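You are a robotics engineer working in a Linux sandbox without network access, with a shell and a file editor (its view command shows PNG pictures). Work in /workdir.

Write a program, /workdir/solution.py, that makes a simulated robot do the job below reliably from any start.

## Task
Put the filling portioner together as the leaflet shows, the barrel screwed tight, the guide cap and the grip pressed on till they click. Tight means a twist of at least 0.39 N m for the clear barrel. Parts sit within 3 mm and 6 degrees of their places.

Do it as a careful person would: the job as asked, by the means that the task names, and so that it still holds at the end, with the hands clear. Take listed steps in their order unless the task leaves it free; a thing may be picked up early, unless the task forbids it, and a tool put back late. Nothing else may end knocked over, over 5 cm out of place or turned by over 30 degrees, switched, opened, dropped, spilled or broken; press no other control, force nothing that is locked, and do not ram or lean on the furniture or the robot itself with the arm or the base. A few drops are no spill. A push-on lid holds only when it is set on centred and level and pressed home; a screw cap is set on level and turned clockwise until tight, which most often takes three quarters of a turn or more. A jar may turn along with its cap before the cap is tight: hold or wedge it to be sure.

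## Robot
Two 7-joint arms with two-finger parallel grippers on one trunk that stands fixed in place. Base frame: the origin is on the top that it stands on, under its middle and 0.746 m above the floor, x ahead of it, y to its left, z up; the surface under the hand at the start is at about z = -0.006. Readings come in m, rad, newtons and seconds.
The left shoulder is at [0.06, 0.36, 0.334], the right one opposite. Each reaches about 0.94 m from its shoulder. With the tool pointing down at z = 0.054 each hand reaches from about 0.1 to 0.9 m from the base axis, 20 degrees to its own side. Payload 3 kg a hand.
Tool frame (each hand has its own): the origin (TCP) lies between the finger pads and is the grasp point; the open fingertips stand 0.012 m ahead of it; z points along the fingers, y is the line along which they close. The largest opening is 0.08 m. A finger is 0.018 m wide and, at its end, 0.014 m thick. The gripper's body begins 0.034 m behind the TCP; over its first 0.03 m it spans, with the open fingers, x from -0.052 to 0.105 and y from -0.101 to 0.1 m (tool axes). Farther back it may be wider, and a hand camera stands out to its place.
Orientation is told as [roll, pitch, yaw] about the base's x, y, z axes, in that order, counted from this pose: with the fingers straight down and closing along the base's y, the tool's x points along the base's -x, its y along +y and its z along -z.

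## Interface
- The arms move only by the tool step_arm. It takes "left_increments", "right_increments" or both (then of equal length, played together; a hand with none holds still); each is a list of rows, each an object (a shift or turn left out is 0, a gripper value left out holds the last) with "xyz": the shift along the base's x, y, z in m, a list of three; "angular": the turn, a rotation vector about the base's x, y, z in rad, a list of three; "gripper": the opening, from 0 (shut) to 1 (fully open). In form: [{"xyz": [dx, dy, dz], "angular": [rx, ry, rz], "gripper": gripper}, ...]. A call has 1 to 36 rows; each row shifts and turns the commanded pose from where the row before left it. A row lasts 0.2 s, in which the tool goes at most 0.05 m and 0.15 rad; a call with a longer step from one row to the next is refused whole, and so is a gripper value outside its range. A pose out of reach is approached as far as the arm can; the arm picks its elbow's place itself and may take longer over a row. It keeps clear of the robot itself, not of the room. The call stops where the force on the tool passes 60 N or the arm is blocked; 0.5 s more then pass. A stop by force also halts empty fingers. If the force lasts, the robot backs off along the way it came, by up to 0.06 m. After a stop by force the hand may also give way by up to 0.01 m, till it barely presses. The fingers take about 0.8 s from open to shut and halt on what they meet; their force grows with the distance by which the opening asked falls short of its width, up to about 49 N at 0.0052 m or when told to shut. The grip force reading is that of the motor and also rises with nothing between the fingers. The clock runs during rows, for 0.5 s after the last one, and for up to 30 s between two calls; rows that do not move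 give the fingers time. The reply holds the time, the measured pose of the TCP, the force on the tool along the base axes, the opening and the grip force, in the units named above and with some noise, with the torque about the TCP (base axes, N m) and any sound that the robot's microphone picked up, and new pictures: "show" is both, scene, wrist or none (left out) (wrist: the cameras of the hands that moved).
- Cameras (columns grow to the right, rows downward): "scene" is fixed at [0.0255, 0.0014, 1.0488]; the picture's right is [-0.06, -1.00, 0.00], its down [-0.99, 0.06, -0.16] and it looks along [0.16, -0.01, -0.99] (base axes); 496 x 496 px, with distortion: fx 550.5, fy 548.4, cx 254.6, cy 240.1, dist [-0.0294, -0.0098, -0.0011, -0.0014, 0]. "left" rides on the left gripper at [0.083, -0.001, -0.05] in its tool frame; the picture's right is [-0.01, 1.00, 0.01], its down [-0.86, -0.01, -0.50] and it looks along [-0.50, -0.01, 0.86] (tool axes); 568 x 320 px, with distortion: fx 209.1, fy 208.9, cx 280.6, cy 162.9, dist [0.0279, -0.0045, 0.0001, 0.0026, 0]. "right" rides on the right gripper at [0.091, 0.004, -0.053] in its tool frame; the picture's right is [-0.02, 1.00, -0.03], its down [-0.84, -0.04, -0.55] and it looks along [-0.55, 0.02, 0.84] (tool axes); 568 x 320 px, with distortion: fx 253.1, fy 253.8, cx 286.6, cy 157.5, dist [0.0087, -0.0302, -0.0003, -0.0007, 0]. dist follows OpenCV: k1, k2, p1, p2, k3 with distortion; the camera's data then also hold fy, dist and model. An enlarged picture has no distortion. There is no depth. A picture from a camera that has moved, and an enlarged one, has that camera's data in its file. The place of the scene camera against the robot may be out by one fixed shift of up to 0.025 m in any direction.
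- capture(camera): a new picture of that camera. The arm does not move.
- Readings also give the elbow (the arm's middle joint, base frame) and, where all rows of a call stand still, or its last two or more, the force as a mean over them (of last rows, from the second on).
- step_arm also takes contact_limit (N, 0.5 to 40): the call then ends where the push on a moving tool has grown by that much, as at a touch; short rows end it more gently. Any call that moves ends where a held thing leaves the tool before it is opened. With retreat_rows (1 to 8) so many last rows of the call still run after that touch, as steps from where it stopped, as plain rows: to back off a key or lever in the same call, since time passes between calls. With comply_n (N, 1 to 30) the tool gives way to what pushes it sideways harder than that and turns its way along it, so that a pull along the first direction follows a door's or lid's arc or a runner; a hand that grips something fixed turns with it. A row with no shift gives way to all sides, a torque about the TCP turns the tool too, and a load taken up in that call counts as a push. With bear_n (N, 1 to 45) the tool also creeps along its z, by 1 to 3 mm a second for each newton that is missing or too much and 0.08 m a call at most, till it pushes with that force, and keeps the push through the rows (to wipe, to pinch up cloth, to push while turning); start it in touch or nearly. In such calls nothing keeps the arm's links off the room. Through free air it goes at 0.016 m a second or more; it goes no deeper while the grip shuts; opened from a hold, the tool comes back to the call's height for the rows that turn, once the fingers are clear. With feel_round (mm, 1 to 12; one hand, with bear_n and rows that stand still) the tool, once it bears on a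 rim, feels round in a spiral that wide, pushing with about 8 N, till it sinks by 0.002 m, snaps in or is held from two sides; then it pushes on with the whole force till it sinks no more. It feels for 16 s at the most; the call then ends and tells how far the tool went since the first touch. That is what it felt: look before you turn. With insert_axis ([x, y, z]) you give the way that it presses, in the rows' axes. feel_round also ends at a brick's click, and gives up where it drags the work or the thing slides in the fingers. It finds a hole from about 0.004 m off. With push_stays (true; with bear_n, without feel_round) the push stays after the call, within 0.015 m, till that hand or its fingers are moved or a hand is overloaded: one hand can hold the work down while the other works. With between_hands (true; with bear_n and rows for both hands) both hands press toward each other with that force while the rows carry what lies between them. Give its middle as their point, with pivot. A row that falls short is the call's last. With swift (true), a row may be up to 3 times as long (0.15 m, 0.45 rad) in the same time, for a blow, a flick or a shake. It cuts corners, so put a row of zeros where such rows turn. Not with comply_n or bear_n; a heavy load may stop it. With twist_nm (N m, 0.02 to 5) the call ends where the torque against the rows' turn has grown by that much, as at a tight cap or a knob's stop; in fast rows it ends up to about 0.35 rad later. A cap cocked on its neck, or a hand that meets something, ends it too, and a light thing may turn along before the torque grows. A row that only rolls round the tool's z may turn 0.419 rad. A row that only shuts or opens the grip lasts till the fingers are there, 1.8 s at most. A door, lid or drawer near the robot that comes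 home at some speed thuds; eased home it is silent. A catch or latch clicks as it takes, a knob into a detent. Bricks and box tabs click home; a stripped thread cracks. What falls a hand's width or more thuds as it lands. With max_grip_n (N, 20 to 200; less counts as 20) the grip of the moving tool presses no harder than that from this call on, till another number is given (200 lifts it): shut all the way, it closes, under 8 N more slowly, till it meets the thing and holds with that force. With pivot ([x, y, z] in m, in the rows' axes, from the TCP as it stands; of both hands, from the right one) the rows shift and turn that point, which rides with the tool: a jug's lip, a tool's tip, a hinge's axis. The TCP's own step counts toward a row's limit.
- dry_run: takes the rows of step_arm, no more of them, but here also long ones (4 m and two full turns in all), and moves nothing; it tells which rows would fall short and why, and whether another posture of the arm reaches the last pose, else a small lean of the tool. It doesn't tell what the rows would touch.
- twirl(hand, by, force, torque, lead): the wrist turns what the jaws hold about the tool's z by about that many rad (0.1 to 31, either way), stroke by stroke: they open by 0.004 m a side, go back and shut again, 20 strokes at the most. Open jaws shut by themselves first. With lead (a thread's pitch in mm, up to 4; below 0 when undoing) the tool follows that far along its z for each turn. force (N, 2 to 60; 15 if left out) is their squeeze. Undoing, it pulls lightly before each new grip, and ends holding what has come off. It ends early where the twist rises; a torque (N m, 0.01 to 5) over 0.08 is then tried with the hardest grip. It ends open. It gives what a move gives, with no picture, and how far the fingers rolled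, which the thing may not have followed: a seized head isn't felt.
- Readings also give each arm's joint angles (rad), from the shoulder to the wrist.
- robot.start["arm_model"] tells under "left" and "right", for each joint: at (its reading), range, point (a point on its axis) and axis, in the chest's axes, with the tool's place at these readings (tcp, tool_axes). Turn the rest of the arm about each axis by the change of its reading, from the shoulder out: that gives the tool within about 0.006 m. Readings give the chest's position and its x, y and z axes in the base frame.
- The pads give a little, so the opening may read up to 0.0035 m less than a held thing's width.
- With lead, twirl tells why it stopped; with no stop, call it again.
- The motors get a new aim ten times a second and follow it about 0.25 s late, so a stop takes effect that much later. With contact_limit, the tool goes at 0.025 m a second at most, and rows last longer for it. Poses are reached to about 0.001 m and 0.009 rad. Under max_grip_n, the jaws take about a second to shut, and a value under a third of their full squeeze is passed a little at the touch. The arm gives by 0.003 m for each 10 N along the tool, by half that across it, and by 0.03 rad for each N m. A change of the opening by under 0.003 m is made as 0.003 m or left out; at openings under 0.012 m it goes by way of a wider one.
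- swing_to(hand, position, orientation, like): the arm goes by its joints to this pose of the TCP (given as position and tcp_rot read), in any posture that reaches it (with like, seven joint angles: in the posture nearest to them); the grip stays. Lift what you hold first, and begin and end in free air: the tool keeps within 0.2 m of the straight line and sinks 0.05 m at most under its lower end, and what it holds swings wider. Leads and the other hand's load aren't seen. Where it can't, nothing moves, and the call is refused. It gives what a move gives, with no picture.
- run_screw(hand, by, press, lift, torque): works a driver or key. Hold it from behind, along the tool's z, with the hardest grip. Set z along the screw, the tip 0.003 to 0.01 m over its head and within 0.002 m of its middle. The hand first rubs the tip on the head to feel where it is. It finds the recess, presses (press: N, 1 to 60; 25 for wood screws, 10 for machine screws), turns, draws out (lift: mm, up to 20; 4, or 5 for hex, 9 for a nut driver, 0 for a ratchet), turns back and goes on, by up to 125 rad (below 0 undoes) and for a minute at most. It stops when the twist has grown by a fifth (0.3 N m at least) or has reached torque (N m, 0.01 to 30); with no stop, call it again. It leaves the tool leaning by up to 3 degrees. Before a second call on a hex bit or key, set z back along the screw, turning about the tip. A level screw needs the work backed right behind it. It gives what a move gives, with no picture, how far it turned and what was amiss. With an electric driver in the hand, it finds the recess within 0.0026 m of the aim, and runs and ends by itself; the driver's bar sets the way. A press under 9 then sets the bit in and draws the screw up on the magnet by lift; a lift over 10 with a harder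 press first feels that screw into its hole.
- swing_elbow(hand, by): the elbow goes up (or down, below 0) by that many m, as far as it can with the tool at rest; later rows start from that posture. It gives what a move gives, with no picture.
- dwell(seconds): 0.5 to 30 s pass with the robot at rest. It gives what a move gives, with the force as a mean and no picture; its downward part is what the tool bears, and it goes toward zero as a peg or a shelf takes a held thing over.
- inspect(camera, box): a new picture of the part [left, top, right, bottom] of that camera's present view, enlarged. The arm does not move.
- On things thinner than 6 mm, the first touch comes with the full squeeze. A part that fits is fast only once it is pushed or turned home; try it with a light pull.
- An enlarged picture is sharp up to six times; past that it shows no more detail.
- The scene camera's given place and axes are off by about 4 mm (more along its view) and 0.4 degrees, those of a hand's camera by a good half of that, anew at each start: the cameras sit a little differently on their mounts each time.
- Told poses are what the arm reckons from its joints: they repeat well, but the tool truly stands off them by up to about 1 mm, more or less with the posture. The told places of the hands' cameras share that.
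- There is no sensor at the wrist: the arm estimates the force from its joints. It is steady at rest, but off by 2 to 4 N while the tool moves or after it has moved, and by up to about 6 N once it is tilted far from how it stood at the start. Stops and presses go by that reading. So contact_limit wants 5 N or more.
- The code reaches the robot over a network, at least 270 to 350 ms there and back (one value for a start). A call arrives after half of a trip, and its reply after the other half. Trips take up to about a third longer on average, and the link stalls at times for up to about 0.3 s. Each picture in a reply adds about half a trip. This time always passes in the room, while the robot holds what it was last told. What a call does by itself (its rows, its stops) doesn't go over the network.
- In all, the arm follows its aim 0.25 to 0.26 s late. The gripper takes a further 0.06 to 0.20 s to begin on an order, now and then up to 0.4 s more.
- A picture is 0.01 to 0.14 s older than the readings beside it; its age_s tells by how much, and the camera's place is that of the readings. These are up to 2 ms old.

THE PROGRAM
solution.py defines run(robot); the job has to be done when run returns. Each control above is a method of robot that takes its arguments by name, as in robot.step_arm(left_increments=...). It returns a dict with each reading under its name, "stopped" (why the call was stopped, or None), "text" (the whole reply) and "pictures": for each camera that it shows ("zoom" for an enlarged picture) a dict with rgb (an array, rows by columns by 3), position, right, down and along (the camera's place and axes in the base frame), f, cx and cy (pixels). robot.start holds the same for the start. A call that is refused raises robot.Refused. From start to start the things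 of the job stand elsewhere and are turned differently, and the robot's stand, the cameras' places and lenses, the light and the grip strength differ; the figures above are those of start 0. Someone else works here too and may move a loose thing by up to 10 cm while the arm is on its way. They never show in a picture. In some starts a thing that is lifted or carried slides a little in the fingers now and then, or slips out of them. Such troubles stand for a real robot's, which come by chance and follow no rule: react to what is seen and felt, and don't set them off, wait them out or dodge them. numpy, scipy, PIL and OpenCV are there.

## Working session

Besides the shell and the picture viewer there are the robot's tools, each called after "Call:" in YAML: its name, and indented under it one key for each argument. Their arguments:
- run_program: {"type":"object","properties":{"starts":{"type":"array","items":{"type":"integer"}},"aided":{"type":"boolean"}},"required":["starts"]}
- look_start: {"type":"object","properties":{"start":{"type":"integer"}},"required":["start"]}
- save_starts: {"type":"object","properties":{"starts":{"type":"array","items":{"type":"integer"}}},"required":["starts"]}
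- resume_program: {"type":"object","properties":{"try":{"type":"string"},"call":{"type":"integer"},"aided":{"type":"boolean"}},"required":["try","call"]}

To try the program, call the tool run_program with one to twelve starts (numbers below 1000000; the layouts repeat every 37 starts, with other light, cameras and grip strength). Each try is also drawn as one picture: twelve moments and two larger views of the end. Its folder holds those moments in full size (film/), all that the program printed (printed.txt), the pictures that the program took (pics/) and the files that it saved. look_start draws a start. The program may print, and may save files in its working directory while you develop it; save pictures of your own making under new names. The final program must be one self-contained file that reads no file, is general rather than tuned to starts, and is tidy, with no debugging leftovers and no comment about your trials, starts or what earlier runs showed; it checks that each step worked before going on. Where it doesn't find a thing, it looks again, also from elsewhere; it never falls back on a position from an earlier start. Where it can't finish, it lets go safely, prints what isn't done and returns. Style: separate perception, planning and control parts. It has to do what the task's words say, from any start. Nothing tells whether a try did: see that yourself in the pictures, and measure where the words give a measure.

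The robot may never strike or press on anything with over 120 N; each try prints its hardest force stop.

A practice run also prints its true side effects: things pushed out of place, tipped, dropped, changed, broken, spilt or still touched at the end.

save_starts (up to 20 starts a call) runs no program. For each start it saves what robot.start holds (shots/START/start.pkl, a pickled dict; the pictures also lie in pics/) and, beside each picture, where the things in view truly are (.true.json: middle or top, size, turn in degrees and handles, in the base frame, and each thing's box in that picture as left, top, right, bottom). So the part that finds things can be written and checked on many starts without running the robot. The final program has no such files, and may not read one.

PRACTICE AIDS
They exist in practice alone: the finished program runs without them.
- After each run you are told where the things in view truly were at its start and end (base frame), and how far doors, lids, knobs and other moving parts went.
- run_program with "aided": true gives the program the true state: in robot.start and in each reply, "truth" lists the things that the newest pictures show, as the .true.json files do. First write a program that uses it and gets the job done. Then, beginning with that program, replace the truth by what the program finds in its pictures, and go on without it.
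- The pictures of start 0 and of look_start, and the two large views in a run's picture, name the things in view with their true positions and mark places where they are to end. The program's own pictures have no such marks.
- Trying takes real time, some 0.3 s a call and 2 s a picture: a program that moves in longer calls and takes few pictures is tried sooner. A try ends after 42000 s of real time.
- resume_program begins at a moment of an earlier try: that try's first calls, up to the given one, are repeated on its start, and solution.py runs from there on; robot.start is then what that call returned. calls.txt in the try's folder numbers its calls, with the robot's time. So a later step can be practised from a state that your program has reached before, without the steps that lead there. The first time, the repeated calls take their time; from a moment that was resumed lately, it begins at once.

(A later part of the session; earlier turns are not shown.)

```bash
cd /workdir && cat src/70_job.py
```

```text
# ======================================================================================
# The job
# ======================================================================================

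class Job:
    # Where the left camera looks down from (the right one mirrors it), the tool's yaw, the lean from straight down.
    LOOKOUTS = np.array([(0.27, 0.38, 0.5, 0.0, -0.1), (0.13, 0.15, 0.47, -1.2, -0.1), (0.3, 0.12, 0.47, -0.3, -0.1),
                         (0.55, 0.08, 0.48, -3.14, 0.0), (0.55, 0.33, 0.48, -3.0, 0.0)])
    FURTHER_LOOKOUTS = np.array([(0.1, 0.58, 0.4, 1.4, 0.0), (0.4, 0.55, 0.42, -1.6, 0.1), (0.4, 0.22, 0.36, -1.6, 0.0),
                                 (0.02, 0.16, 0.36, -1.6, 0.0)])
    ATTEMPTS = 4
    TIGHT = 0.8
    HARDEST_PRESS = 48.0

    def __init__(self, robot):
        self.rig = Rig(robot)
        self.planner = Planner(self.rig.arms, self.rig.mounts)
        self.world = World()
        self.hand = HANDS[0]
        self.station = None
        self.load = None

    # ---- getting about

    def swing(self, hand, posture, load=None):
        rig = self.rig
        start = rig.posture(hand)
        if abs(start - posture).max() < 0.03:
            return
        space = self.planner.space(self.world, hand, rig.gap(hand), load, other_posture=rig.posture(other(hand)))
        route = plan_route(space, start, posture)
        if route is None:
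            raise Trouble(f"no free way for the {hand} arm")
        for leg in itertools.pairwise([start, *route]):
            rig.swing(hand, *leg)

    def travel(self, hand, posture):
        if hand != self.hand:
            self.swing(self.hand, PARKED)
            self.hand = hand
        self.swing(hand, posture, self.load)

    def arrive(self, station):
        self.planner.shun(station)
        self.travel(station.hand, station.posture)
        self.station = station

    def go(self, pose, **options):
        for _ in range(2):
            if self.rig.move(self.hand, pose, **options):
                return
            if self.rig.readings["stopped"]:
                break
        raise Trouble(f"the {self.hand} hand was held up")

    def withdraw(self):
        """Takes the hand back out along its approach."""
        touch, *_, near, hover = self.station.poses
        pose, way, self.station = self.rig.pose(self.hand), unit(near.p - touch.p), None
        self.go(pose.shifted(way * (way @ (hover.p - pose.p))))

    def lower(self, pose, guided=0.0):
        """Goes down till the tool meets something, and tells how far over the pose that was.

        A stop on a chamfer moves the tool to the middle, so it goes on for as long as it gains.
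        Within the guided height a part can only be sticking, and is pushed harder.
        """
        rig, hand = self.rig, self.hand
        aim, over = pose, np.inf
        for force in (8, 20, 35):
            while True:
                rig.move(hand, aim.shifted(-(2 + 0.4 * force) * MM * UP), stride=2.5 * MM, contact_limit=force)
                before, over = over, rig.pose(hand).p[2] - pose.p[2]
                aim = Pose(np.r_[rig.pose(hand).p[:2], pose.p[2]], pose.R)
                if over < 2.5 * MM or over > before - 0.5 * MM:
                    break
            if not 4 * MM < over < guided:
                break
        if rig.push(hand) > 8:
            rig.ease(hand)
        return over

    # ---- looking

    def get_ready(self):
        rig = self.rig
        for hand in HANDS:
            rig.move(hand, rig.pose(hand).shifted([-0.05, 0, 0.43 - rig.pose(hand).p[2]]), stride=0.04)
        for hand in HANDS:
            self.swing(hand, PARKED)

    def calibrate(self):
        rig, hand = self.rig, self.hand
        views = [rig.look_closely(hand, rig.pose(hand).outward([[0, side * 0.047, -0.004]]), 0.026) for side in (1, -1)]
        fit = camera_offset(views)
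        if fit.support > SEEN:
            rig.camera_offsets[hand] += fit.values

    def look_round(self, lookouts):
        rig = self.rig
        for hand in (self.hand, other(self.hand)):
            mount, side = rig.mounts[hand], np.sign(rig.arms[hand].shoulder[1])
            for *place, yaw, lean in lookouts * [1, side, 1, side, 1]:
                R = tool_axes(yaw, np.arctan2(-mount.R[0, 2], mount.R[2, 2]) + lean)
                posture = self.planner.posture_for(self.world, hand, [Pose(place - R @ mount.p, R)])
                if posture is None:
                    continue
                self.travel(hand, posture)
                if rig.gap(hand) < 0.079:
                    rig.set_gap(hand, 0.08)
                if not rig.camera_offsets[hand].any():
                    self.calibrate()
                yield Overview(rig.look(hand))

    def survey(self):
        overviews = []
        for lookouts in (self.LOOKOUTS, self.FURTHER_LOOKOUTS):
            overviews += self.look_round(lookouts)
            if self.world.take_in(overviews):
                return

    def measure(self, bodies, views, lift, screens=()):
        """Takes one more close-up of some bodies and fits them to all of these close-ups."""
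        reach = 4 * MM if views else 14 * MM
        views.append(self.rig.look_closely(self.hand, np.concatenate([body.points for body in bodies]), reach + 3 * MM))
        found, fit = locate(bodies, views, reach, lift, self.world.scale_error, self.load, screens)
        if fit.support < SEEN:
            raise Trouble(f"the {bodies[-1].shape.name} isn't seen where it should be")
        return found

    def measure_stack(self, views):
        world = self.world
        shown = [body for body in world.stack if body.top > world.top - 0.055]
        found = self.measure(shown, views, world.level_error + world.scale_error * (world.top - world.level))
        world.move_stack(shown[-1], found[-1])

    def check_load(self):
        view = self.rig.look_closely(self.hand, self.rig.pose(self.hand).outward(self.load.points), 10 * MM)
        load, fit = locate_load(self.load, [view])
        if fit.support < SEEN:
            raise Trouble(f"the {load.shape.name} isn't seen in the fingers")
        self.load = load

    # ---- picking and placing

    def holds(self, step):
        give = 2 * step.radius * self.world.scale - self.rig.gap(self.hand)
        return -2.5 * MM < give < 5.5 * MM and self.rig.squeeze(self.hand) > 1.0

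    def pick(self, step, station):
        rig, world, views = self.rig, self.world, []
        touch, near, *_ = station.poses
        self.arrive(station)
        rig.set_gap(self.hand, opening(step, world.scale))
        body, = self.measure([world.loose[step.shape]], views, world.level_error)
        self.go(grasp_pose(step, body, world.level, touch.R).shifted(near.p - touch.p))
        body, = self.measure([body], views, world.level_error)
        world.learn(body)
        self.go(grasp_pose(step, body, world.level, touch.R), stride=5 * MM, contact_limit=10)
        rig.set_gap(self.hand, 2 * step.radius * body.scale - step.pinch, step.squeeze)
        if not self.holds(step):
            raise Trouble(f"the fingers missed the {step.shape.name}")
        load = body.moved(rig.pose(self.hand).inverse())
        self.load = replace(load, pose=load.pose.shifted([0, -load.on_axis(step.tip)[1], 0]))
        del world.loose[step.shape]
        self.withdraw()

    def bringing(self, target, near):
        """The tool pose, turned as little as can be from a given one, that has the load at the target."""
        axis = near.R @ self.load.axis
        R = turn(unit(np.cross(axis, target.axis)) * angle_between(axis, target.axis)) @ near.R
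        return Pose(target.pose.p - R @ self.load.pose.p, R)

    def let_go(self, step):
        self.rig.set_gap(self.hand, opening(step, self.world.scale))
        self.load = None
        self.withdraw()

    def set_down(self, step, station, target):
        self.arrive(station)
        self.check_load()
        down = self.bringing(target, station.poses[0])
        self.go(down.shifted(10 * MM * UP))
        if self.lower(down) > 6 * MM:
            raise Trouble(f"the {step.shape.name} didn't reach the table")
        self.world.loose[step.shape] = target
        self.let_go(step)

    def insert(self, step, station):
        """Lowers the load onto the stack and tells how far short it stays."""
        world, views = self.world, []
        touch, _, near, _ = station.poses
        for closer, stride in ((0.0, 0.025), (7 * MM, 4 * MM)):
            self.check_load()
            self.measure_stack(views)
            target = world.seat(step, step.fall)
            down = self.bringing(target, touch)
            self.go(down.shifted(near.p - touch.p - closer * UP), stride=stride)
        guided = max(world.top - target.bottom - 4 * MM, 4 * MM)
        short = self.lower(down, guided)
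        if short > guided:
            raise Trouble(f"the {step.shape.name} didn't go down to its place")
        return short

    def seat(self, step, station):
        """Puts the load on the stack. If it slips out on the way, it may still have fallen into its place."""
        self.rig.snaps = 0
        self.arrive(station)
        try:
            short, support = self.insert(step, station), SEEN
        except Trouble:
            self.rig.wait()
            if self.holds(step):
                raise
            short, support = 0.0, WELL_SEEN
        self.world.stack.append(self.world.seat(step, step.fall + short * (short > 2.5 * MM)))
        self.let_go(step)
        if step.shape is RING:
            self.world.stack[-1] = self.world.seat(step)
        self.check_seat(support)

    def check_seat(self, support=SEEN):
        """True if the newest part of the stack sits straight and low enough. One that isn't there counts as lost."""
        *under, body = self.world.stack
        view = self.rig.look_closely(self.hand, body.points, 12 * MM)
        screens = [screen for screen in under[-2:] if screen.shape is not BARREL]
        (found,), fit = locate([body], [view], 6 * MM, 3 * MM, 1e-6, screens=screens, sway=0.1)
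        if fit.support < support or found.top < body.top - 4.5 * MM:
            self.world.stack.pop()
            raise Trouble(f"the {body.shape.name} isn't seen on the portioner")
        return found.top < body.top + 5 * MM and angle_between(found.axis, UP) < 0.07

    def fetch(self, step):
        world = self.world
        while not world.stack or world.stack[-1].shape is not step.shape:
            if not world.stack or step.shape not in world.loose:
                raise Trouble(f"the {step.shape.name if world.stack else STAND.name} isn't found")
            transfer = self.planner.next_transfer(world, step, world.loose[step.shape])
            if transfer is None:
                raise Trouble(f"no way to take the {step.shape.name}")
            self.pick(step, transfer.pick)
            if transfer.seated:
                self.seat(step, transfer.place)
            else:
                self.set_down(step, transfer.place, transfer.target)
            del self.planner.failures[-2:]

    # ---- fastening

    def approach_stack(self, station, gap):
        if station is None:
            raise Trouble("no hand can get at the portioner")
        views = []
        self.arrive(station)
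        self.rig.set_gap(self.hand, gap)
        self.measure_stack(views)
        self.go(station.poses[-2])
        self.measure_stack(views)

    def leave_stack(self, step):
        self.withdraw()
        self.world.stack[-1] = self.world.seat(step)
        if not self.check_seat():
            raise Trouble(f"the {step.shape.name} doesn't sit right")
        self.planner.failures.pop()

    def reach_round(self, step):
        """Brings the open fingers round a part of the stack. Gives that pose and how far the hand can turn from it."""
        world = self.world
        station, stroke = self.planner.twisting(world, step)
        self.approach_stack(station, opening(step, world.scale))
        grasp = grasp_pose(step, world.on_stack(step.shape), world.level, station.poses[-1].R)
        self.go(grasp, stride=5 * MM, contact_limit=10)
        return grasp, stroke

    def turn_barrel(self, angle):
        """One clockwise stroke. Bearing down keeps the stand from turning along. True once the barrel is tight."""
        rig, hand = self.rig, self.hand

        def turned(by):
            return Pose(rig.aims[hand].p, turn(-by * UP) @ rig.aims[hand].R)

        idle, end = rig.twist(hand), turned(angle)
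        rig.set_gap(hand, 0.0)
        rig.move(hand, turned(0.03), swivel=0.01, bear_n=22)
        if rig.move(hand, turned(angle - 0.03), swivel=0.07, bear_n=22, twist_nm=0.4):
            return False
        while angle_about(-UP, rig.aims[hand].R[:, 0], end.R[:, 0]) > 0:
            rig.move(hand, turned(0.04), swivel=0.015, bear_n=35)
            if rig.twist(hand) - idle > self.TIGHT:
                return True
        return False

    def screw_on(self, step):
        grasp, stroke = self.reach_round(step)
        rig, hand = self.rig, self.hand
        for _ in range(int(20 / stroke) + 1):
            tight = self.turn_barrel(stroke)
            end = rig.pose(hand)
            rig.ease(hand)
            rig.set_gap(hand, opening(step, self.world.scale))
            rig.aims[hand] = rig.pose(hand)
            if tight:
                return self.leave_stack(step)
            grasp = grasp.shifted((end.p - grasp.p) * [0.5, 0.5, 1.0])
            rig.move(hand, grasp, swivel=0.14)
        raise Trouble("the barrel doesn't get tight")

    def settle_ring(self, step):
        """Twists the piston to and fro, so that the ring doesn't stay caught on its hub."""
        rod = STEPS[PARTS.index(PISTON)]
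        grasp, stroke = self.reach_round(rod)
        self.rig.set_gap(self.hand, 0.0, 20.0)
        for angle in (min(stroke, 1.2), 0.0):
            self.rig.move(self.hand, Pose(grasp.p, turn(-angle * UP) @ grasp.R), swivel=0.14)
        self.rig.set_gap(self.hand, opening(rod, self.world.scale))
        self.leave_stack(step)

    def press_home(self, step):
        """Presses a part that has to click, or that sticks, with the fingertips on both sides of its bore."""
        rig, world = self.rig, self.world
        if world.stack[-1].top < world.seat(step).top + MM:
            return
        gap = 3 * step.shape.bore * world.scale
        station = self.planner.pressing(world, gap)
        planned = world.stack[-1].middle
        self.approach_stack(station, gap)
        hand, home = self.hand, station.poses[0].shifted(world.seat(step).middle - planned)
        self.go(station.poses[0].shifted(world.stack[-1].middle - planned + 0.035 * UP))
        self.lower(home.shifted(step.fall * UP))
        for _ in range(40):
            if rig.snaps if step.clicks else rig.pose(hand).p[2] < home.p[2] + 2.5 * MM:
                break
            if rig.push(hand) > self.HARDEST_PRESS or rig.readings["stopped"]:
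                break
            rig.move(hand, rig.aims[hand].shifted(-2 * MM * UP), stride=MM)
        if step.clicks and not rig.snaps:
            raise Trouble(f"the {step.shape.name} doesn't click")
        self.leave_stack(step)

    # ---- the whole

    def recover(self, step):
        """Gets the hand out and empty after a trouble."""
        self.rig.wait()
        if self.load and not self.holds(step):
            self.load = None
        if self.station:
            self.withdraw() if self.load else self.let_go(step)
        if self.load:
            transfer = self.planner.putting_aside(self.world, self.hand, step, self.load)
            if transfer is None:
                raise Trouble(f"no place to put the {step.shape.name} down")
            self.set_down(step, transfer.place, transfer.target)

    def persist(self, action, step):
        for attempt in range(self.ATTEMPTS):
            try:
                if attempt:
                    self.recover(step)
                if attempt or not self.world.stack:
                    self.survey()
                return action(step)
            except Trouble:
                if attempt == self.ATTEMPTS - 1:
                    raise

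    def tasks(self):
        for step in STEPS:
            yield self.fetch, step, "put in its place"
            if step.shape is BARREL:
                yield self.screw_on, step, "screwed tight"
            elif step.shape is RING:
                yield self.settle_ring, step, "settled on the piston"
            else:
                yield self.press_home, step, "pressed home"


def run(robot):
    job = Job(robot)
    tasks = list(job.tasks())
    try:
        job.get_ready()
        while tasks:
            job.persist(*tasks[0][:2])
            tasks.pop(0)
    except Trouble as trouble:
        with contextlib.suppress(Trouble):
            job.recover(tasks[0][1])
        print(f"Stopped: {trouble}. Not done:", "; ".join(f"{step.shape.name} {what}" for _, step, what in tasks))
```

```bash
cd /workdir && cat src/00_head.py src/10_parts.py src/20_see.py
```

```text
"""Assembles the filling portioner with two arms and their hand cameras.

Sections: geometry and part models, perception, planning, control, the job itself.
Lengths are in metres, angles in radians, all in the robot's base frame unless said otherwise.
"""
import contextlib
import itertools
from dataclasses import dataclass, replace

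import cv2
import numpy as np
from scipy import ndimage
from scipy.spatial import ConvexHull
from scipy.spatial.distance import cdist
from scipy.spatial.transform import Rotation

# ======================================================================================
# Geometry
# ======================================================================================

MM = 0.001
UP = np.array([0.0, 0.0, 1.0])
TOOL_DOWN = np.diag([-1.0, 1.0, -1.0])
HANDS = ("left", "right")


def unit(v):
    v = np.asarray(v, float)
    return v / np.maximum(np.linalg.norm(v, axis=-1, keepdims=True), 1e-12)


def turn(vector):
    """Rotation matrix (or matrices) of a rotation vector."""
    return Rotation.from_rotvec(np.array(vector, float)).as_matrix()


def heading(angle):
    return np.array([np.cos(angle), np.sin(angle), 0.0])


def angle_between(a, b):
    return float(np.arctan2(np.linalg.norm(np.cross(a, b)), np.dot(a, b)))


def turn_onto(a, b):
    """The least turn that takes one direction to another."""
    return turn(unit(np.cross(a, b)) * angle_between(a, b))


def across(axis):
    """Two unit vectors square to an axis and to each other."""
    u = unit(np.cross([0.0, 1.0, 0.0] if abs(axis[2]) > 0.7 else UP, axis))
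    return u, np.cross(axis, u)


def tool_axes(yaw, lean=0.0):
    """Tool pointing down, leant about its closing line (above 0: camera side up), then turned."""
    return turn(yaw * UP) @ turn([0.0, lean, 0.0]) @ TOOL_DOWN


def box_corners(opposite):
    return np.array(list(itertools.product(*np.transpose(opposite))))


def other(hand):
    return HANDS[1 - HANDS.index(hand)]


@dataclass(frozen=True)
class Pose:
    """A frame: its origin p and its axes as the columns of R."""
    p: np.ndarray
    R: np.ndarray

    def outward(self, points):
        return np.asarray(points) @ self.R.T + self.p

    def inverse(self):
        return Pose(-self.R.T @ self.p, self.R.T)

    def shifted(self, by):
        return Pose(self.p + by, self.R)

    def __matmul__(self, inner):
        return Pose(self.outward(inner.p), self.R @ inner.R)


# ======================================================================================
# Part models
# ======================================================================================

class Shape:
    """A solid of revolution at its nominal size, perhaps with some blocks beside it.

    The outline is (radius, height) in mm, anticlockwise round its section; a block is two opposite corners.
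    tilts are the angles from the vertical, in degrees, at which it can rest on a table, the usual one first.
    """

    def __init__(self, name, colour, tilts, outline, blocks=()):
        self.name, self.colour, self.tilts = name, colour, np.radians(tilts)
        self.blocks = np.reshape(blocks, (-1, 2, 3)) * MM
        self.starts = np.array(outline, float) * MM
        self.runs = np.roll(self.starts, -1, 0) - self.starts
        self.normals = unit(self.runs[:, ::-1] * [1, -1])
        self.bore, self.radius, self.height = self.starts[:, 0].min(), *self.starts.max(0)
        self.long = self.height > 3 * self.radius
        self.drums = [np.array([start, start + run]) for start, run in zip(self.starts, self.runs) if run[1] > 0]
        ring = np.array([heading(a) for a in np.arange(20) * np.pi / 10])
        self.pieces = [np.concatenate([r * ring + z * UP for r, z in drum]) for drum in self.drums]
        self.pieces += [box_corners(block) for block in self.blocks]
        self.bulk = np.average([d[:, 1].mean() for d in self.drums],
                               weights=[np.ptp(d[:, 1]) * d[:, 0].mean() ** 2 for d in self.drums])

    def distance(self, points):
        """From each point to the solid with its holes filled; below zero inside."""
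        radial = np.hypot(points[..., 0], points[..., 1])
        gaps = [np.stack([radial - d[:, 0].max(), abs(points[..., 2] - d[:, 1].mean()) - np.ptp(d[:, 1]) / 2], -1)
                for d in self.drums]
        gaps += [abs(points - block.mean(0)) - np.ptp(block, 0) / 2 for block in self.blocks]
        return np.min([np.linalg.norm(np.maximum(g, 0), axis=-1) + np.minimum(g.max(-1), 0) for g in gaps], 0)

    def edges(self, eye):
        """Points on the rims and on the contour as seen from the eye, their tangents and weights."""
        distance, bearing = np.hypot(*eye[:2]), np.arctan2(eye[1], eye[0])
        points, tangents, weights = [], [], []
        for i, ((r, z), run, normal) in enumerate(zip(self.starts, self.runs, self.normals)):
            if r > 0:
                a = np.linspace(0, 2 * np.pi, int(30 + 2500 * r), endpoint=False)
                sight = np.c_[distance * np.cos(a - bearing) - r, np.full(len(a), eye[2] - z)]
                facing = (sight @ self.normals[[i - 1, i]].T > 0).sum(1)
                convex = run @ self.normals[i - 1] < 0
                a, facing = a[facing >= 2 - convex], facing[facing >= 2 - convex]
                points.append(np.c_[r * np.cos(a), r * np.sin(a), np.full(len(a), z)])
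                tangents.append(np.c_[-np.sin(a), np.cos(a), np.zeros(len(a))])
                weights.append(np.where(facing == 1, 1.0, 0.4))
            reach = normal[0] * r - normal[1] * (eye[2] - z)
            count = int(np.linalg.norm(run) / (1.5 * MM))
            if count and r + run[0] / 2 > 0 and abs(reach) < abs(normal[0]) * distance:
                radii, heights = ([r, z] + np.outer((np.arange(count) + 0.5) / count, run)).T
                for a in bearing + np.array([1, -1]) * np.arccos(reach / (normal[0] * distance)):
                    points.append(np.c_[radii * np.cos(a), radii * np.sin(a), heights])
                    tangents.append(np.tile(unit(run[0] * heading(a) + run[1] * UP), (count, 1)))
                    weights.append(np.ones(count))
        return np.concatenate(points), np.concatenate(tangents), np.concatenate(weights)

    def hides(self, points, eye):
        """Whether the solid stands between each point and the eye."""
        way = unit(eye - points)[:, None]
        start = points[:, None]
        outward, upward = self.normals.T
        level = np.sum(self.normals * self.starts, 1) - upward * start[..., 2]
        climb = upward * way[..., 2]
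        a = outward ** 2 * np.sum(way[..., :2] ** 2, -1) - climb ** 2
        b = outward ** 2 * np.sum(way[..., :2] * start[..., :2], -1) + level * climb
        c = outward ** 2 * np.sum(start[..., :2] ** 2, -1) - level ** 2
        square = np.where(abs(outward) < 1e-6, 0.0, b * b - a * c)
        hidden = np.zeros(len(points), bool)
        for sign in (1, -1):
            t = (sign * np.sqrt(np.maximum(square, 0)) - b) / (a + 1e-12)
            hit = start + t[..., None] * way
            offset = np.stack([np.hypot(hit[..., 0], hit[..., 1]), hit[..., 2]], -1) - self.starts
            share = np.sum(offset * self.runs, -1) / np.sum(self.runs ** 2, 1)
            on_face = (abs(np.sum(offset * self.normals, -1)) < 1e-6) & (share > 0) & (share < 1)
            hidden |= np.any((square >= 0) & (t > 0.2 * MM) & on_face, 1)
        return hidden


class Wire:
    """Straight edges, each given by its two ends in mm, that hide nothing."""

    height = 0.0

    def __init__(self, lines):
        share = np.linspace(0.1, 0.9, 12)[:, None]
        lines = np.array(lines) * MM
        self.points = np.concatenate([a + share * (b - a) for a, b in lines])
        self.tangents = np.repeat(unit(lines[:, 1] - lines[:, 0]), len(share), 0)

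    def edges(self, eye):
        return self.points, self.tangents, np.ones(len(self.points))

    def hides(self, points, eye):
        return np.zeros(len(points), bool)


@dataclass(frozen=True)
class Body:
    """A shape at its true size in some frame. The pose's origin is the middle of its underside."""
    shape: Shape
    pose: Pose
    scale: float

    def outward(self, points):
        return self.pose.outward(np.asarray(points) * self.scale)

    def inward(self, points):
        return (points - self.pose.p) @ self.pose.R / self.scale

    def on_axis(self, height):
        return self.outward(height * UP)

    def distance(self, points):
        return self.scale * self.shape.distance(self.inward(points))

    def moved(self, by):
        return replace(self, pose=by @ self.pose)

    @property
    def axis(self):
        return self.pose.R[:, 2]

    @property
    def middle(self):
        return self.on_axis(self.shape.height / 2)

    @property
    def top(self):
        return self.on_axis(self.shape.height)[2]

    @property
    def points(self):
        """Points all round its turned surface."""
        return self.outward(np.concatenate(self.shape.pieces[:len(self.shape.drums)]))

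    @property
    def bottom(self):
        return min(self.outward(piece)[:, 2].min() for piece in self.shape.pieces)

    @property
    def tilt(self):
        return angle_between(self.axis, UP)

    @property
    def yaw(self):
        return np.arctan2(self.axis[1], self.axis[0])

    @property
    def lying(self):
        return abs(self.axis[2]) < 0.9


def resting(shape, place, level, scale, tilt=0.0, yaw=0.0):
    """A body on the table, with its bulk over the given place."""
    R = turn(yaw * UP) @ turn([0.0, tilt, 0.0])
    lowest = min((piece @ R[2]).min() for piece in shape.pieces)
    return Body(shape, Pose(np.r_[place[:2] - scale * shape.bulk * R[:2, 2], level - scale * lowest], R), scale)


def finger_boxes(gap):
    """Opposite corners of the boxes that hold the two fingers, in the tool frame."""
    boxes = np.array([[[-9, 0, -6], [9, 15, 12]], [[-10.5, 8, -20], [10.5, 23, -6]], [[-11, 11, -40], [11, 27, -20]]])
    return [(box * MM + [0, gap / 2, 0]) * [1, side, 1] for box in boxes for side in (1, -1)]


FINGER = Wire([[(8.75, 9.3, -6), (8.75, 9.3, 8)], [(8.75, 14.2, -6), (8.75, 14.2, 8)],
               [(8.75, 0, -6), (8.75, 8, -6)], [(-8.75, 0, -6), (-8.75, 8, -6)],
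               [(8.75, 0, -6), (-8.75, 0, -6)], [(8.75, 8, -6), (-8.75, 8, -6)],
               [(8.75, 8, -6), (10.25, 15.3, -20)], [(-8.75, 8, -6), (-10.25, 15.3, -20)],
               [(8.75, 15.4, -6), (10.25, 23.1, -20)]])
STAND = Shape("stand", "red", [0],
              [(13.5, 72), (24, 72), (24, 83.1), (23.1, 84), (15, 84), (13.5, 82.4)],
              [[(-65, -60, 0), (65, 80, 12)], [(-18, 30, 12), (18, 68, 72)], [(-32, -32, 60), (32, 32, 72)]])
NOZZLE = Shape("steel nozzle", "grey", [0, 62.7, 180],
               [(5, 0), (7.3, 0), (13, 18), (13, 30), (22.8, 30), (22.8, 39), (9, 39), (7.35, 37.5), (7.35, 20)])
VALVE = Shape("red valve", "red", [0, 54.8, 90, 180],
              [(0, 0), (4.1, 0), (6.9, 5.6), (6.9, 9), (10.5, 9), (10.5, 16.5), (8.9, 18), (0, 18)])
SEAL = Shape("white seal ring", "white", [0, 90, 180],
             [(13.3, 0), (20, 0), (22.2, 2.2), (22.2, 9.5), (11.1, 9.5), (11.1, 2.2)])
BARREL = Shape("clear barrel", "grey", [93.7, 0],
               [(27, 0), (29.4, 0), (29.4, 33), (24.7, 33), (24.7, 100), (22, 100), (20.6, 98.6), (20.6, 33),
                (12.3, 33), (12.3, 30), (25.2, 30), (25.2, 2.2)])
PISTON = Shape("piston", "white", [0, 98.7],
               [(0, 0), (18.5, 0), (19.8, 1.5), (19.8, 8), (9.7, 8), (9.7, 18), (5, 18), (5, 105), (4, 107), (0, 107)])
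RING = Shape("blue piston ring", "blue", [0, 90],
             [(11.65, 0), (18.75, 0), (19.9, 1.25), (19.9, 7.75), (18.75, 9), (11.65, 9), (10.4, 7.75), (10.4, 1.25)])
CAP = Shape("black guide cap", "black", [0, 90, 180],
            [(27, 0), (27.9, 0), (28.4, 0.5), (28.4, 15), (27.4, 16), (5.65, 16), (5.65, 10), (7.6, 8), (25.5, 8), (25.5, 1.5)])
SLEEVE = Shape("brass portion sleeve", "yellow", [0, 90],
               [(6.75, 0), (10.5, 0), (11, 0.5), (11, 17.5), (10.5, 18), (6.75, 18), (5.5, 16.75), (5.5, 1.25)])
GRIP = Shape("red piston grip", "red", [0, 64.8, 90, 180],
             [(6.9, 0), (11, 0), (11, 12.2), (19, 16.7), (19, 27), (12, 32), (0, 32), (0, 13), (5.3, 13), (5.3, 1.5)])
PARTS = (NOZZLE, VALVE, SEAL, BARREL, PISTON, RING, CAP, SLEEVE, GRIP)


@dataclass(frozen=True)
class Step:
    """One step of the leaflet, with lengths at the nominal size.

    seat: the part's underside over the stand's. radius: where the part is held. tip: how low the fingers reach on it.
    squeeze: the grip's limit in newtons. pinch: how far the fingers may close on it without putting it out of round.
    fall: how far over its seat it is let go; it slides, screws or clicks home.
    """
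    shape: Shape
    seat: float
    radius: float
    tip: float
    squeeze: float = 200.0
    pinch: float = np.inf
    fall: float = 0.0
    clicks: bool = False


STEPS = (Step(NOZZLE, 54 * MM, 22.8 * MM, 31.5 * MM),
         Step(VALVE, 84 * MM, 10.5 * MM, 10.5 * MM, squeeze=20.0),
         Step(SEAL, 93 * MM, 22.2 * MM, 1.8 * MM, squeeze=20.0, pinch=1.3 * MM),
         Step(BARREL, 74 * MM, 24.7 * MM, 70 * MM, fall=8 * MM),
         Step(PISTON, 107 * MM, 5 * MM, 82 * MM),
         Step(RING, 115 * MM, 19.9 * MM, 3.5 * MM, squeeze=20.0, pinch=1.5 * MM, fall=56 * MM),
         Step(CAP, 166 * MM, 28.4 * MM, 7.5 * MM, fall=1.5 * MM, clicks=True),
         Step(SLEEVE, 182 * MM, 11 * MM, 3 * MM),
         Step(GRIP, 202 * MM, 19 * MM, 13 * MM, fall=1.5 * MM, clicks=True))


# ======================================================================================
# Perception: pictures, and fitting the part models to their edges
# ======================================================================================

@dataclass(frozen=True)
class View:
    """A picture without distortion. The camera's axes are right, down, along."""
    rgb: np.ndarray
    f: float
    centre: np.ndarray
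    camera: Pose
    tool: Pose = None
    gap: float = 0.0

    @staticmethod
    def of(picture):
        rgb, f, cx, cy = picture["rgb"], picture["f"], picture["cx"], picture["cy"]
        if "dist" in picture:
            lens = np.array([[f, 0, cx], [0, picture["fy"], cy], [0, 0, 1]])
            plain = np.array([[f, 0, cx], [0, f, cy], [0, 0, 1]])
            maps = cv2.initUndistortRectifyMap(lens, np.array(picture["dist"], float), None, plain,
                                               rgb.shape[1::-1], cv2.CV_32FC1)
            rgb = cv2.remap(np.maximum(rgb, 1), *maps, cv2.INTER_LINEAR)
        axes = Rotation.from_matrix(np.c_[picture["right"], picture["down"], picture["along"]])
        return View(rgb, f, np.array([cx, cy]), Pose(np.array(picture["position"], float), axes.as_matrix()))

    def project(self, points):
        local = (points - self.camera.p) @ self.camera.R
        return self.centre + self.f * local[..., :2] / np.maximum(local[..., 2:], 1e-4)

    def shows(self, pixels, border=0):
        return np.all((pixels >= border) & (pixels <= np.array(self.rgb.shape[1::-1]) - 1 - border), -1)

    def on_level(self, pixels, height):
        """Where the rays of these pixels meet a level plane."""
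        flat = (np.asarray(pixels, float) - self.centre) / self.f
        rays = np.concatenate([flat, np.ones_like(flat[..., :1])], -1) @ self.camera.R.T
        return self.camera.p + rays * (height - self.camera.p[2]) / np.minimum(rays[..., 2:], -1e-3)

    def behind_fingers(self, points):
        hidden = np.zeros(len(points), bool)
        if self.tool is None:
            return hidden
        to_tool = self.tool.inverse()
        start = to_tool.outward(points)
        way = to_tool.outward(self.camera.p) - start + 1e-9
        for corners in finger_boxes(self.gap):
            t = (corners[:, None] - start) / way
            enter, leave = t.min(0).max(1), t.max(0).min(1)
            hidden |= (enter < leave) & (leave > 0)
        return hidden


def visible_edges(view, bodies, screens=()):
    """For each body: the edge points in sight (own frame), their normals in the picture, their weights."""
    found = []
    for body in bodies:
        points, tangents, weights = body.shape.edges(body.inward(view.camera.p))
        world = body.outward(points)
        keep = view.shows(view.project(world), 3) & ~view.behind_fingers(world)
        for screen in (*bodies, *screens):
            keep[keep] = ~screen.shape.hides(screen.inward(world[keep]), screen.inward(view.camera.p))
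        points, tangents = points[keep], tangents[keep]
        way = unit(view.project(body.outward(points + 1e-4 * tangents)) - view.project(world[keep]))
        found.append((points, way[:, ::-1] * [1, -1], weights[keep]))
    return found


@dataclass(frozen=True)
class Fit:
    """Fitted values, their standard errors, and the share of the outline found in the worst picture."""
    values: np.ndarray
    errors: np.ndarray
    support: float


class EdgeFitter:
    """Adjusts some values till the edges of the modelled bodies lie on the edges in the pictures.

    scenes(values) gives, for each picture, (view, bodies to fit, bodies that only hide them).
    spread is how far each value is expected to lie from its first guess.
    """

    CONTRAST = 3.0
    DIRECTIONS = 8

    def __init__(self, scenes, guess, spread):
        self.scenes, self.spread = scenes, np.array(spread, float)
        self.guess = self.values = np.array(guess, float)
        self.slopes = []
        for view, _, _ in scenes(self.guess):
            smooth = cv2.GaussianBlur(150 * np.log(view.rgb.astype(np.float32) + 60), (0, 0), 0.9)
            self.slopes.append([cv2.Sobel(smooth, -1, dx, 1 - dx, scale=1 / 8) for dx in (1, 0)])

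    def _strength(self, power):
        return power / (power + self.CONTRAST ** 2)

    def _linearise(self):
        """Per picture: pixels of the edge points, their change with the values, normals, weights, pixels per metre."""
        def pixels(scene, edges):
            return np.concatenate([scene[0].project(b.outward(e[0])) for b, e in zip(scene[1], edges)])

        steps = 1e-3 * self.spread
        moved = [self.scenes(self.values + step) for step in np.diag(steps)]
        for k, scene in enumerate(self.scenes(self.values)):
            edges = visible_edges(*scene)
            at = pixels(scene, edges)
            change = np.stack([pixels(m[k], edges) - at for m in moved], -1) / steps
            normals, weights = (np.concatenate([e[i] for e in edges]) for i in (1, 2))
            yield at, change, normals, weights, scene[0].f / np.linalg.norm(scene[1][-1].middle - scene[0].camera.p)

    def search(self, reach, counts):
        """Tries a grid over the first few values and keeps the point where most edges are met."""
        axes = [np.linspace(-r, r, n) for r, n in zip(reach, counts)]
        grid = np.array(list(itertools.product(*axes)))
        score, total = np.zeros(len(grid)), 1e-6
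        for (gx, gy), (at, change, normals, weights, density) in zip(self.slopes, self._linearise()):
            size = 2 * int(0.6 * density * (axes[0][1] - axes[0][0])) + 3
            maps = []
            for angle in np.arange(self.DIRECTIONS) * np.pi / self.DIRECTIONS:
                c, s = np.cos(angle), np.sin(angle)
                power = np.sum((gx * c + gy * s) ** 2 - 4 * (gy * c - gx * s) ** 2, -1)
                strength = self._strength(np.maximum(power, 0) / 3).astype(np.float32)
                maps.append(np.pad(cv2.blur(cv2.dilate(strength, np.ones((size, size))), (size, size)), 1))
            which = np.round(np.arctan2(normals[:, 1], normals[:, 0]) / np.pi * self.DIRECTIONS).astype(int)
            for i, weight in enumerate(weights):
                u, v = np.round(at[i, :, None] + change[i, :, :len(reach)] @ grid.T + 1).astype(int)
                met = maps[which[i] % self.DIRECTIONS]
                score += weight * met[v.clip(0, met.shape[0] - 1), u.clip(0, met.shape[1] - 1)]
                total += weight
        best = grid[np.argmax(score / total - 0.03 * np.sum((grid / reach) ** 2, 1))]
        self.values = self.values + np.pad(best, (0, len(self.values) - len(best)))
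        return self

    def _match(self, slopes, at, normals, width):
        """How far along its normal each point has an edge, and how sure that is."""
        offsets = np.arange(-int(3 * width) - 2, int(3 * width) + 3)
        where = (at[:, None] + offsets[:, None] * normals[:, None]).astype(np.float32)
        gx, gy = (cv2.remap(g, where, None, cv2.INTER_LINEAR) for g in slopes)
        slope = np.linalg.norm(gx * normals[:, None, :1] + gy * normals[:, None, 1:], axis=-1)
        before, here, after = slope[:, :-2], slope[:, 1:-1], slope[:, 2:]
        peak = (here >= before) & (here > after)
        offset = offsets[1:-1] + peak * (after - before) / np.maximum(2 * (2 * here - before - after), 1e-6)
        pull = peak * self._strength(here ** 2) ** 2 * np.exp(-0.5 * (offset / width) ** 2)
        total = pull.sum(1) + 1e-9
        return (pull * offset).sum(1) / total, total / (total + 0.15)

    def refine(self, widths=(1.0, 0.7, 0.5, 0.35, 0.25, 0.15, 0.1)):
        """Pulls the points to the edges near them, within a band (mm) that narrows step by step."""
        for width in widths:
            normal = np.diag(self.spread ** -2.0)
            pull = normal @ (self.guess - self.values)
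            supports = []
            for slopes, (at, change, normals, weights, density) in zip(self.slopes, self._linearise()):
                if np.sum(weights == 1) < 12:
                    supports.append(0.0)
                    continue
                band = max(width * MM * density, 0.8)
                offset, sure = self._match(slopes, at, normals, band)
                J = np.einsum("nk,nkp->np", normals, change)
                weighted = J.T * weights * sure / (2.0 * band) ** 2
                normal, pull = normal + weighted @ J, pull + weighted @ offset
                supports.append(np.mean(sure[weights == 1] > 0.5))
            self.values = self.values + np.linalg.solve(normal, pull)
        return Fit(self.values, np.sqrt(np.diag(np.linalg.inv(normal))), min(supports))
```

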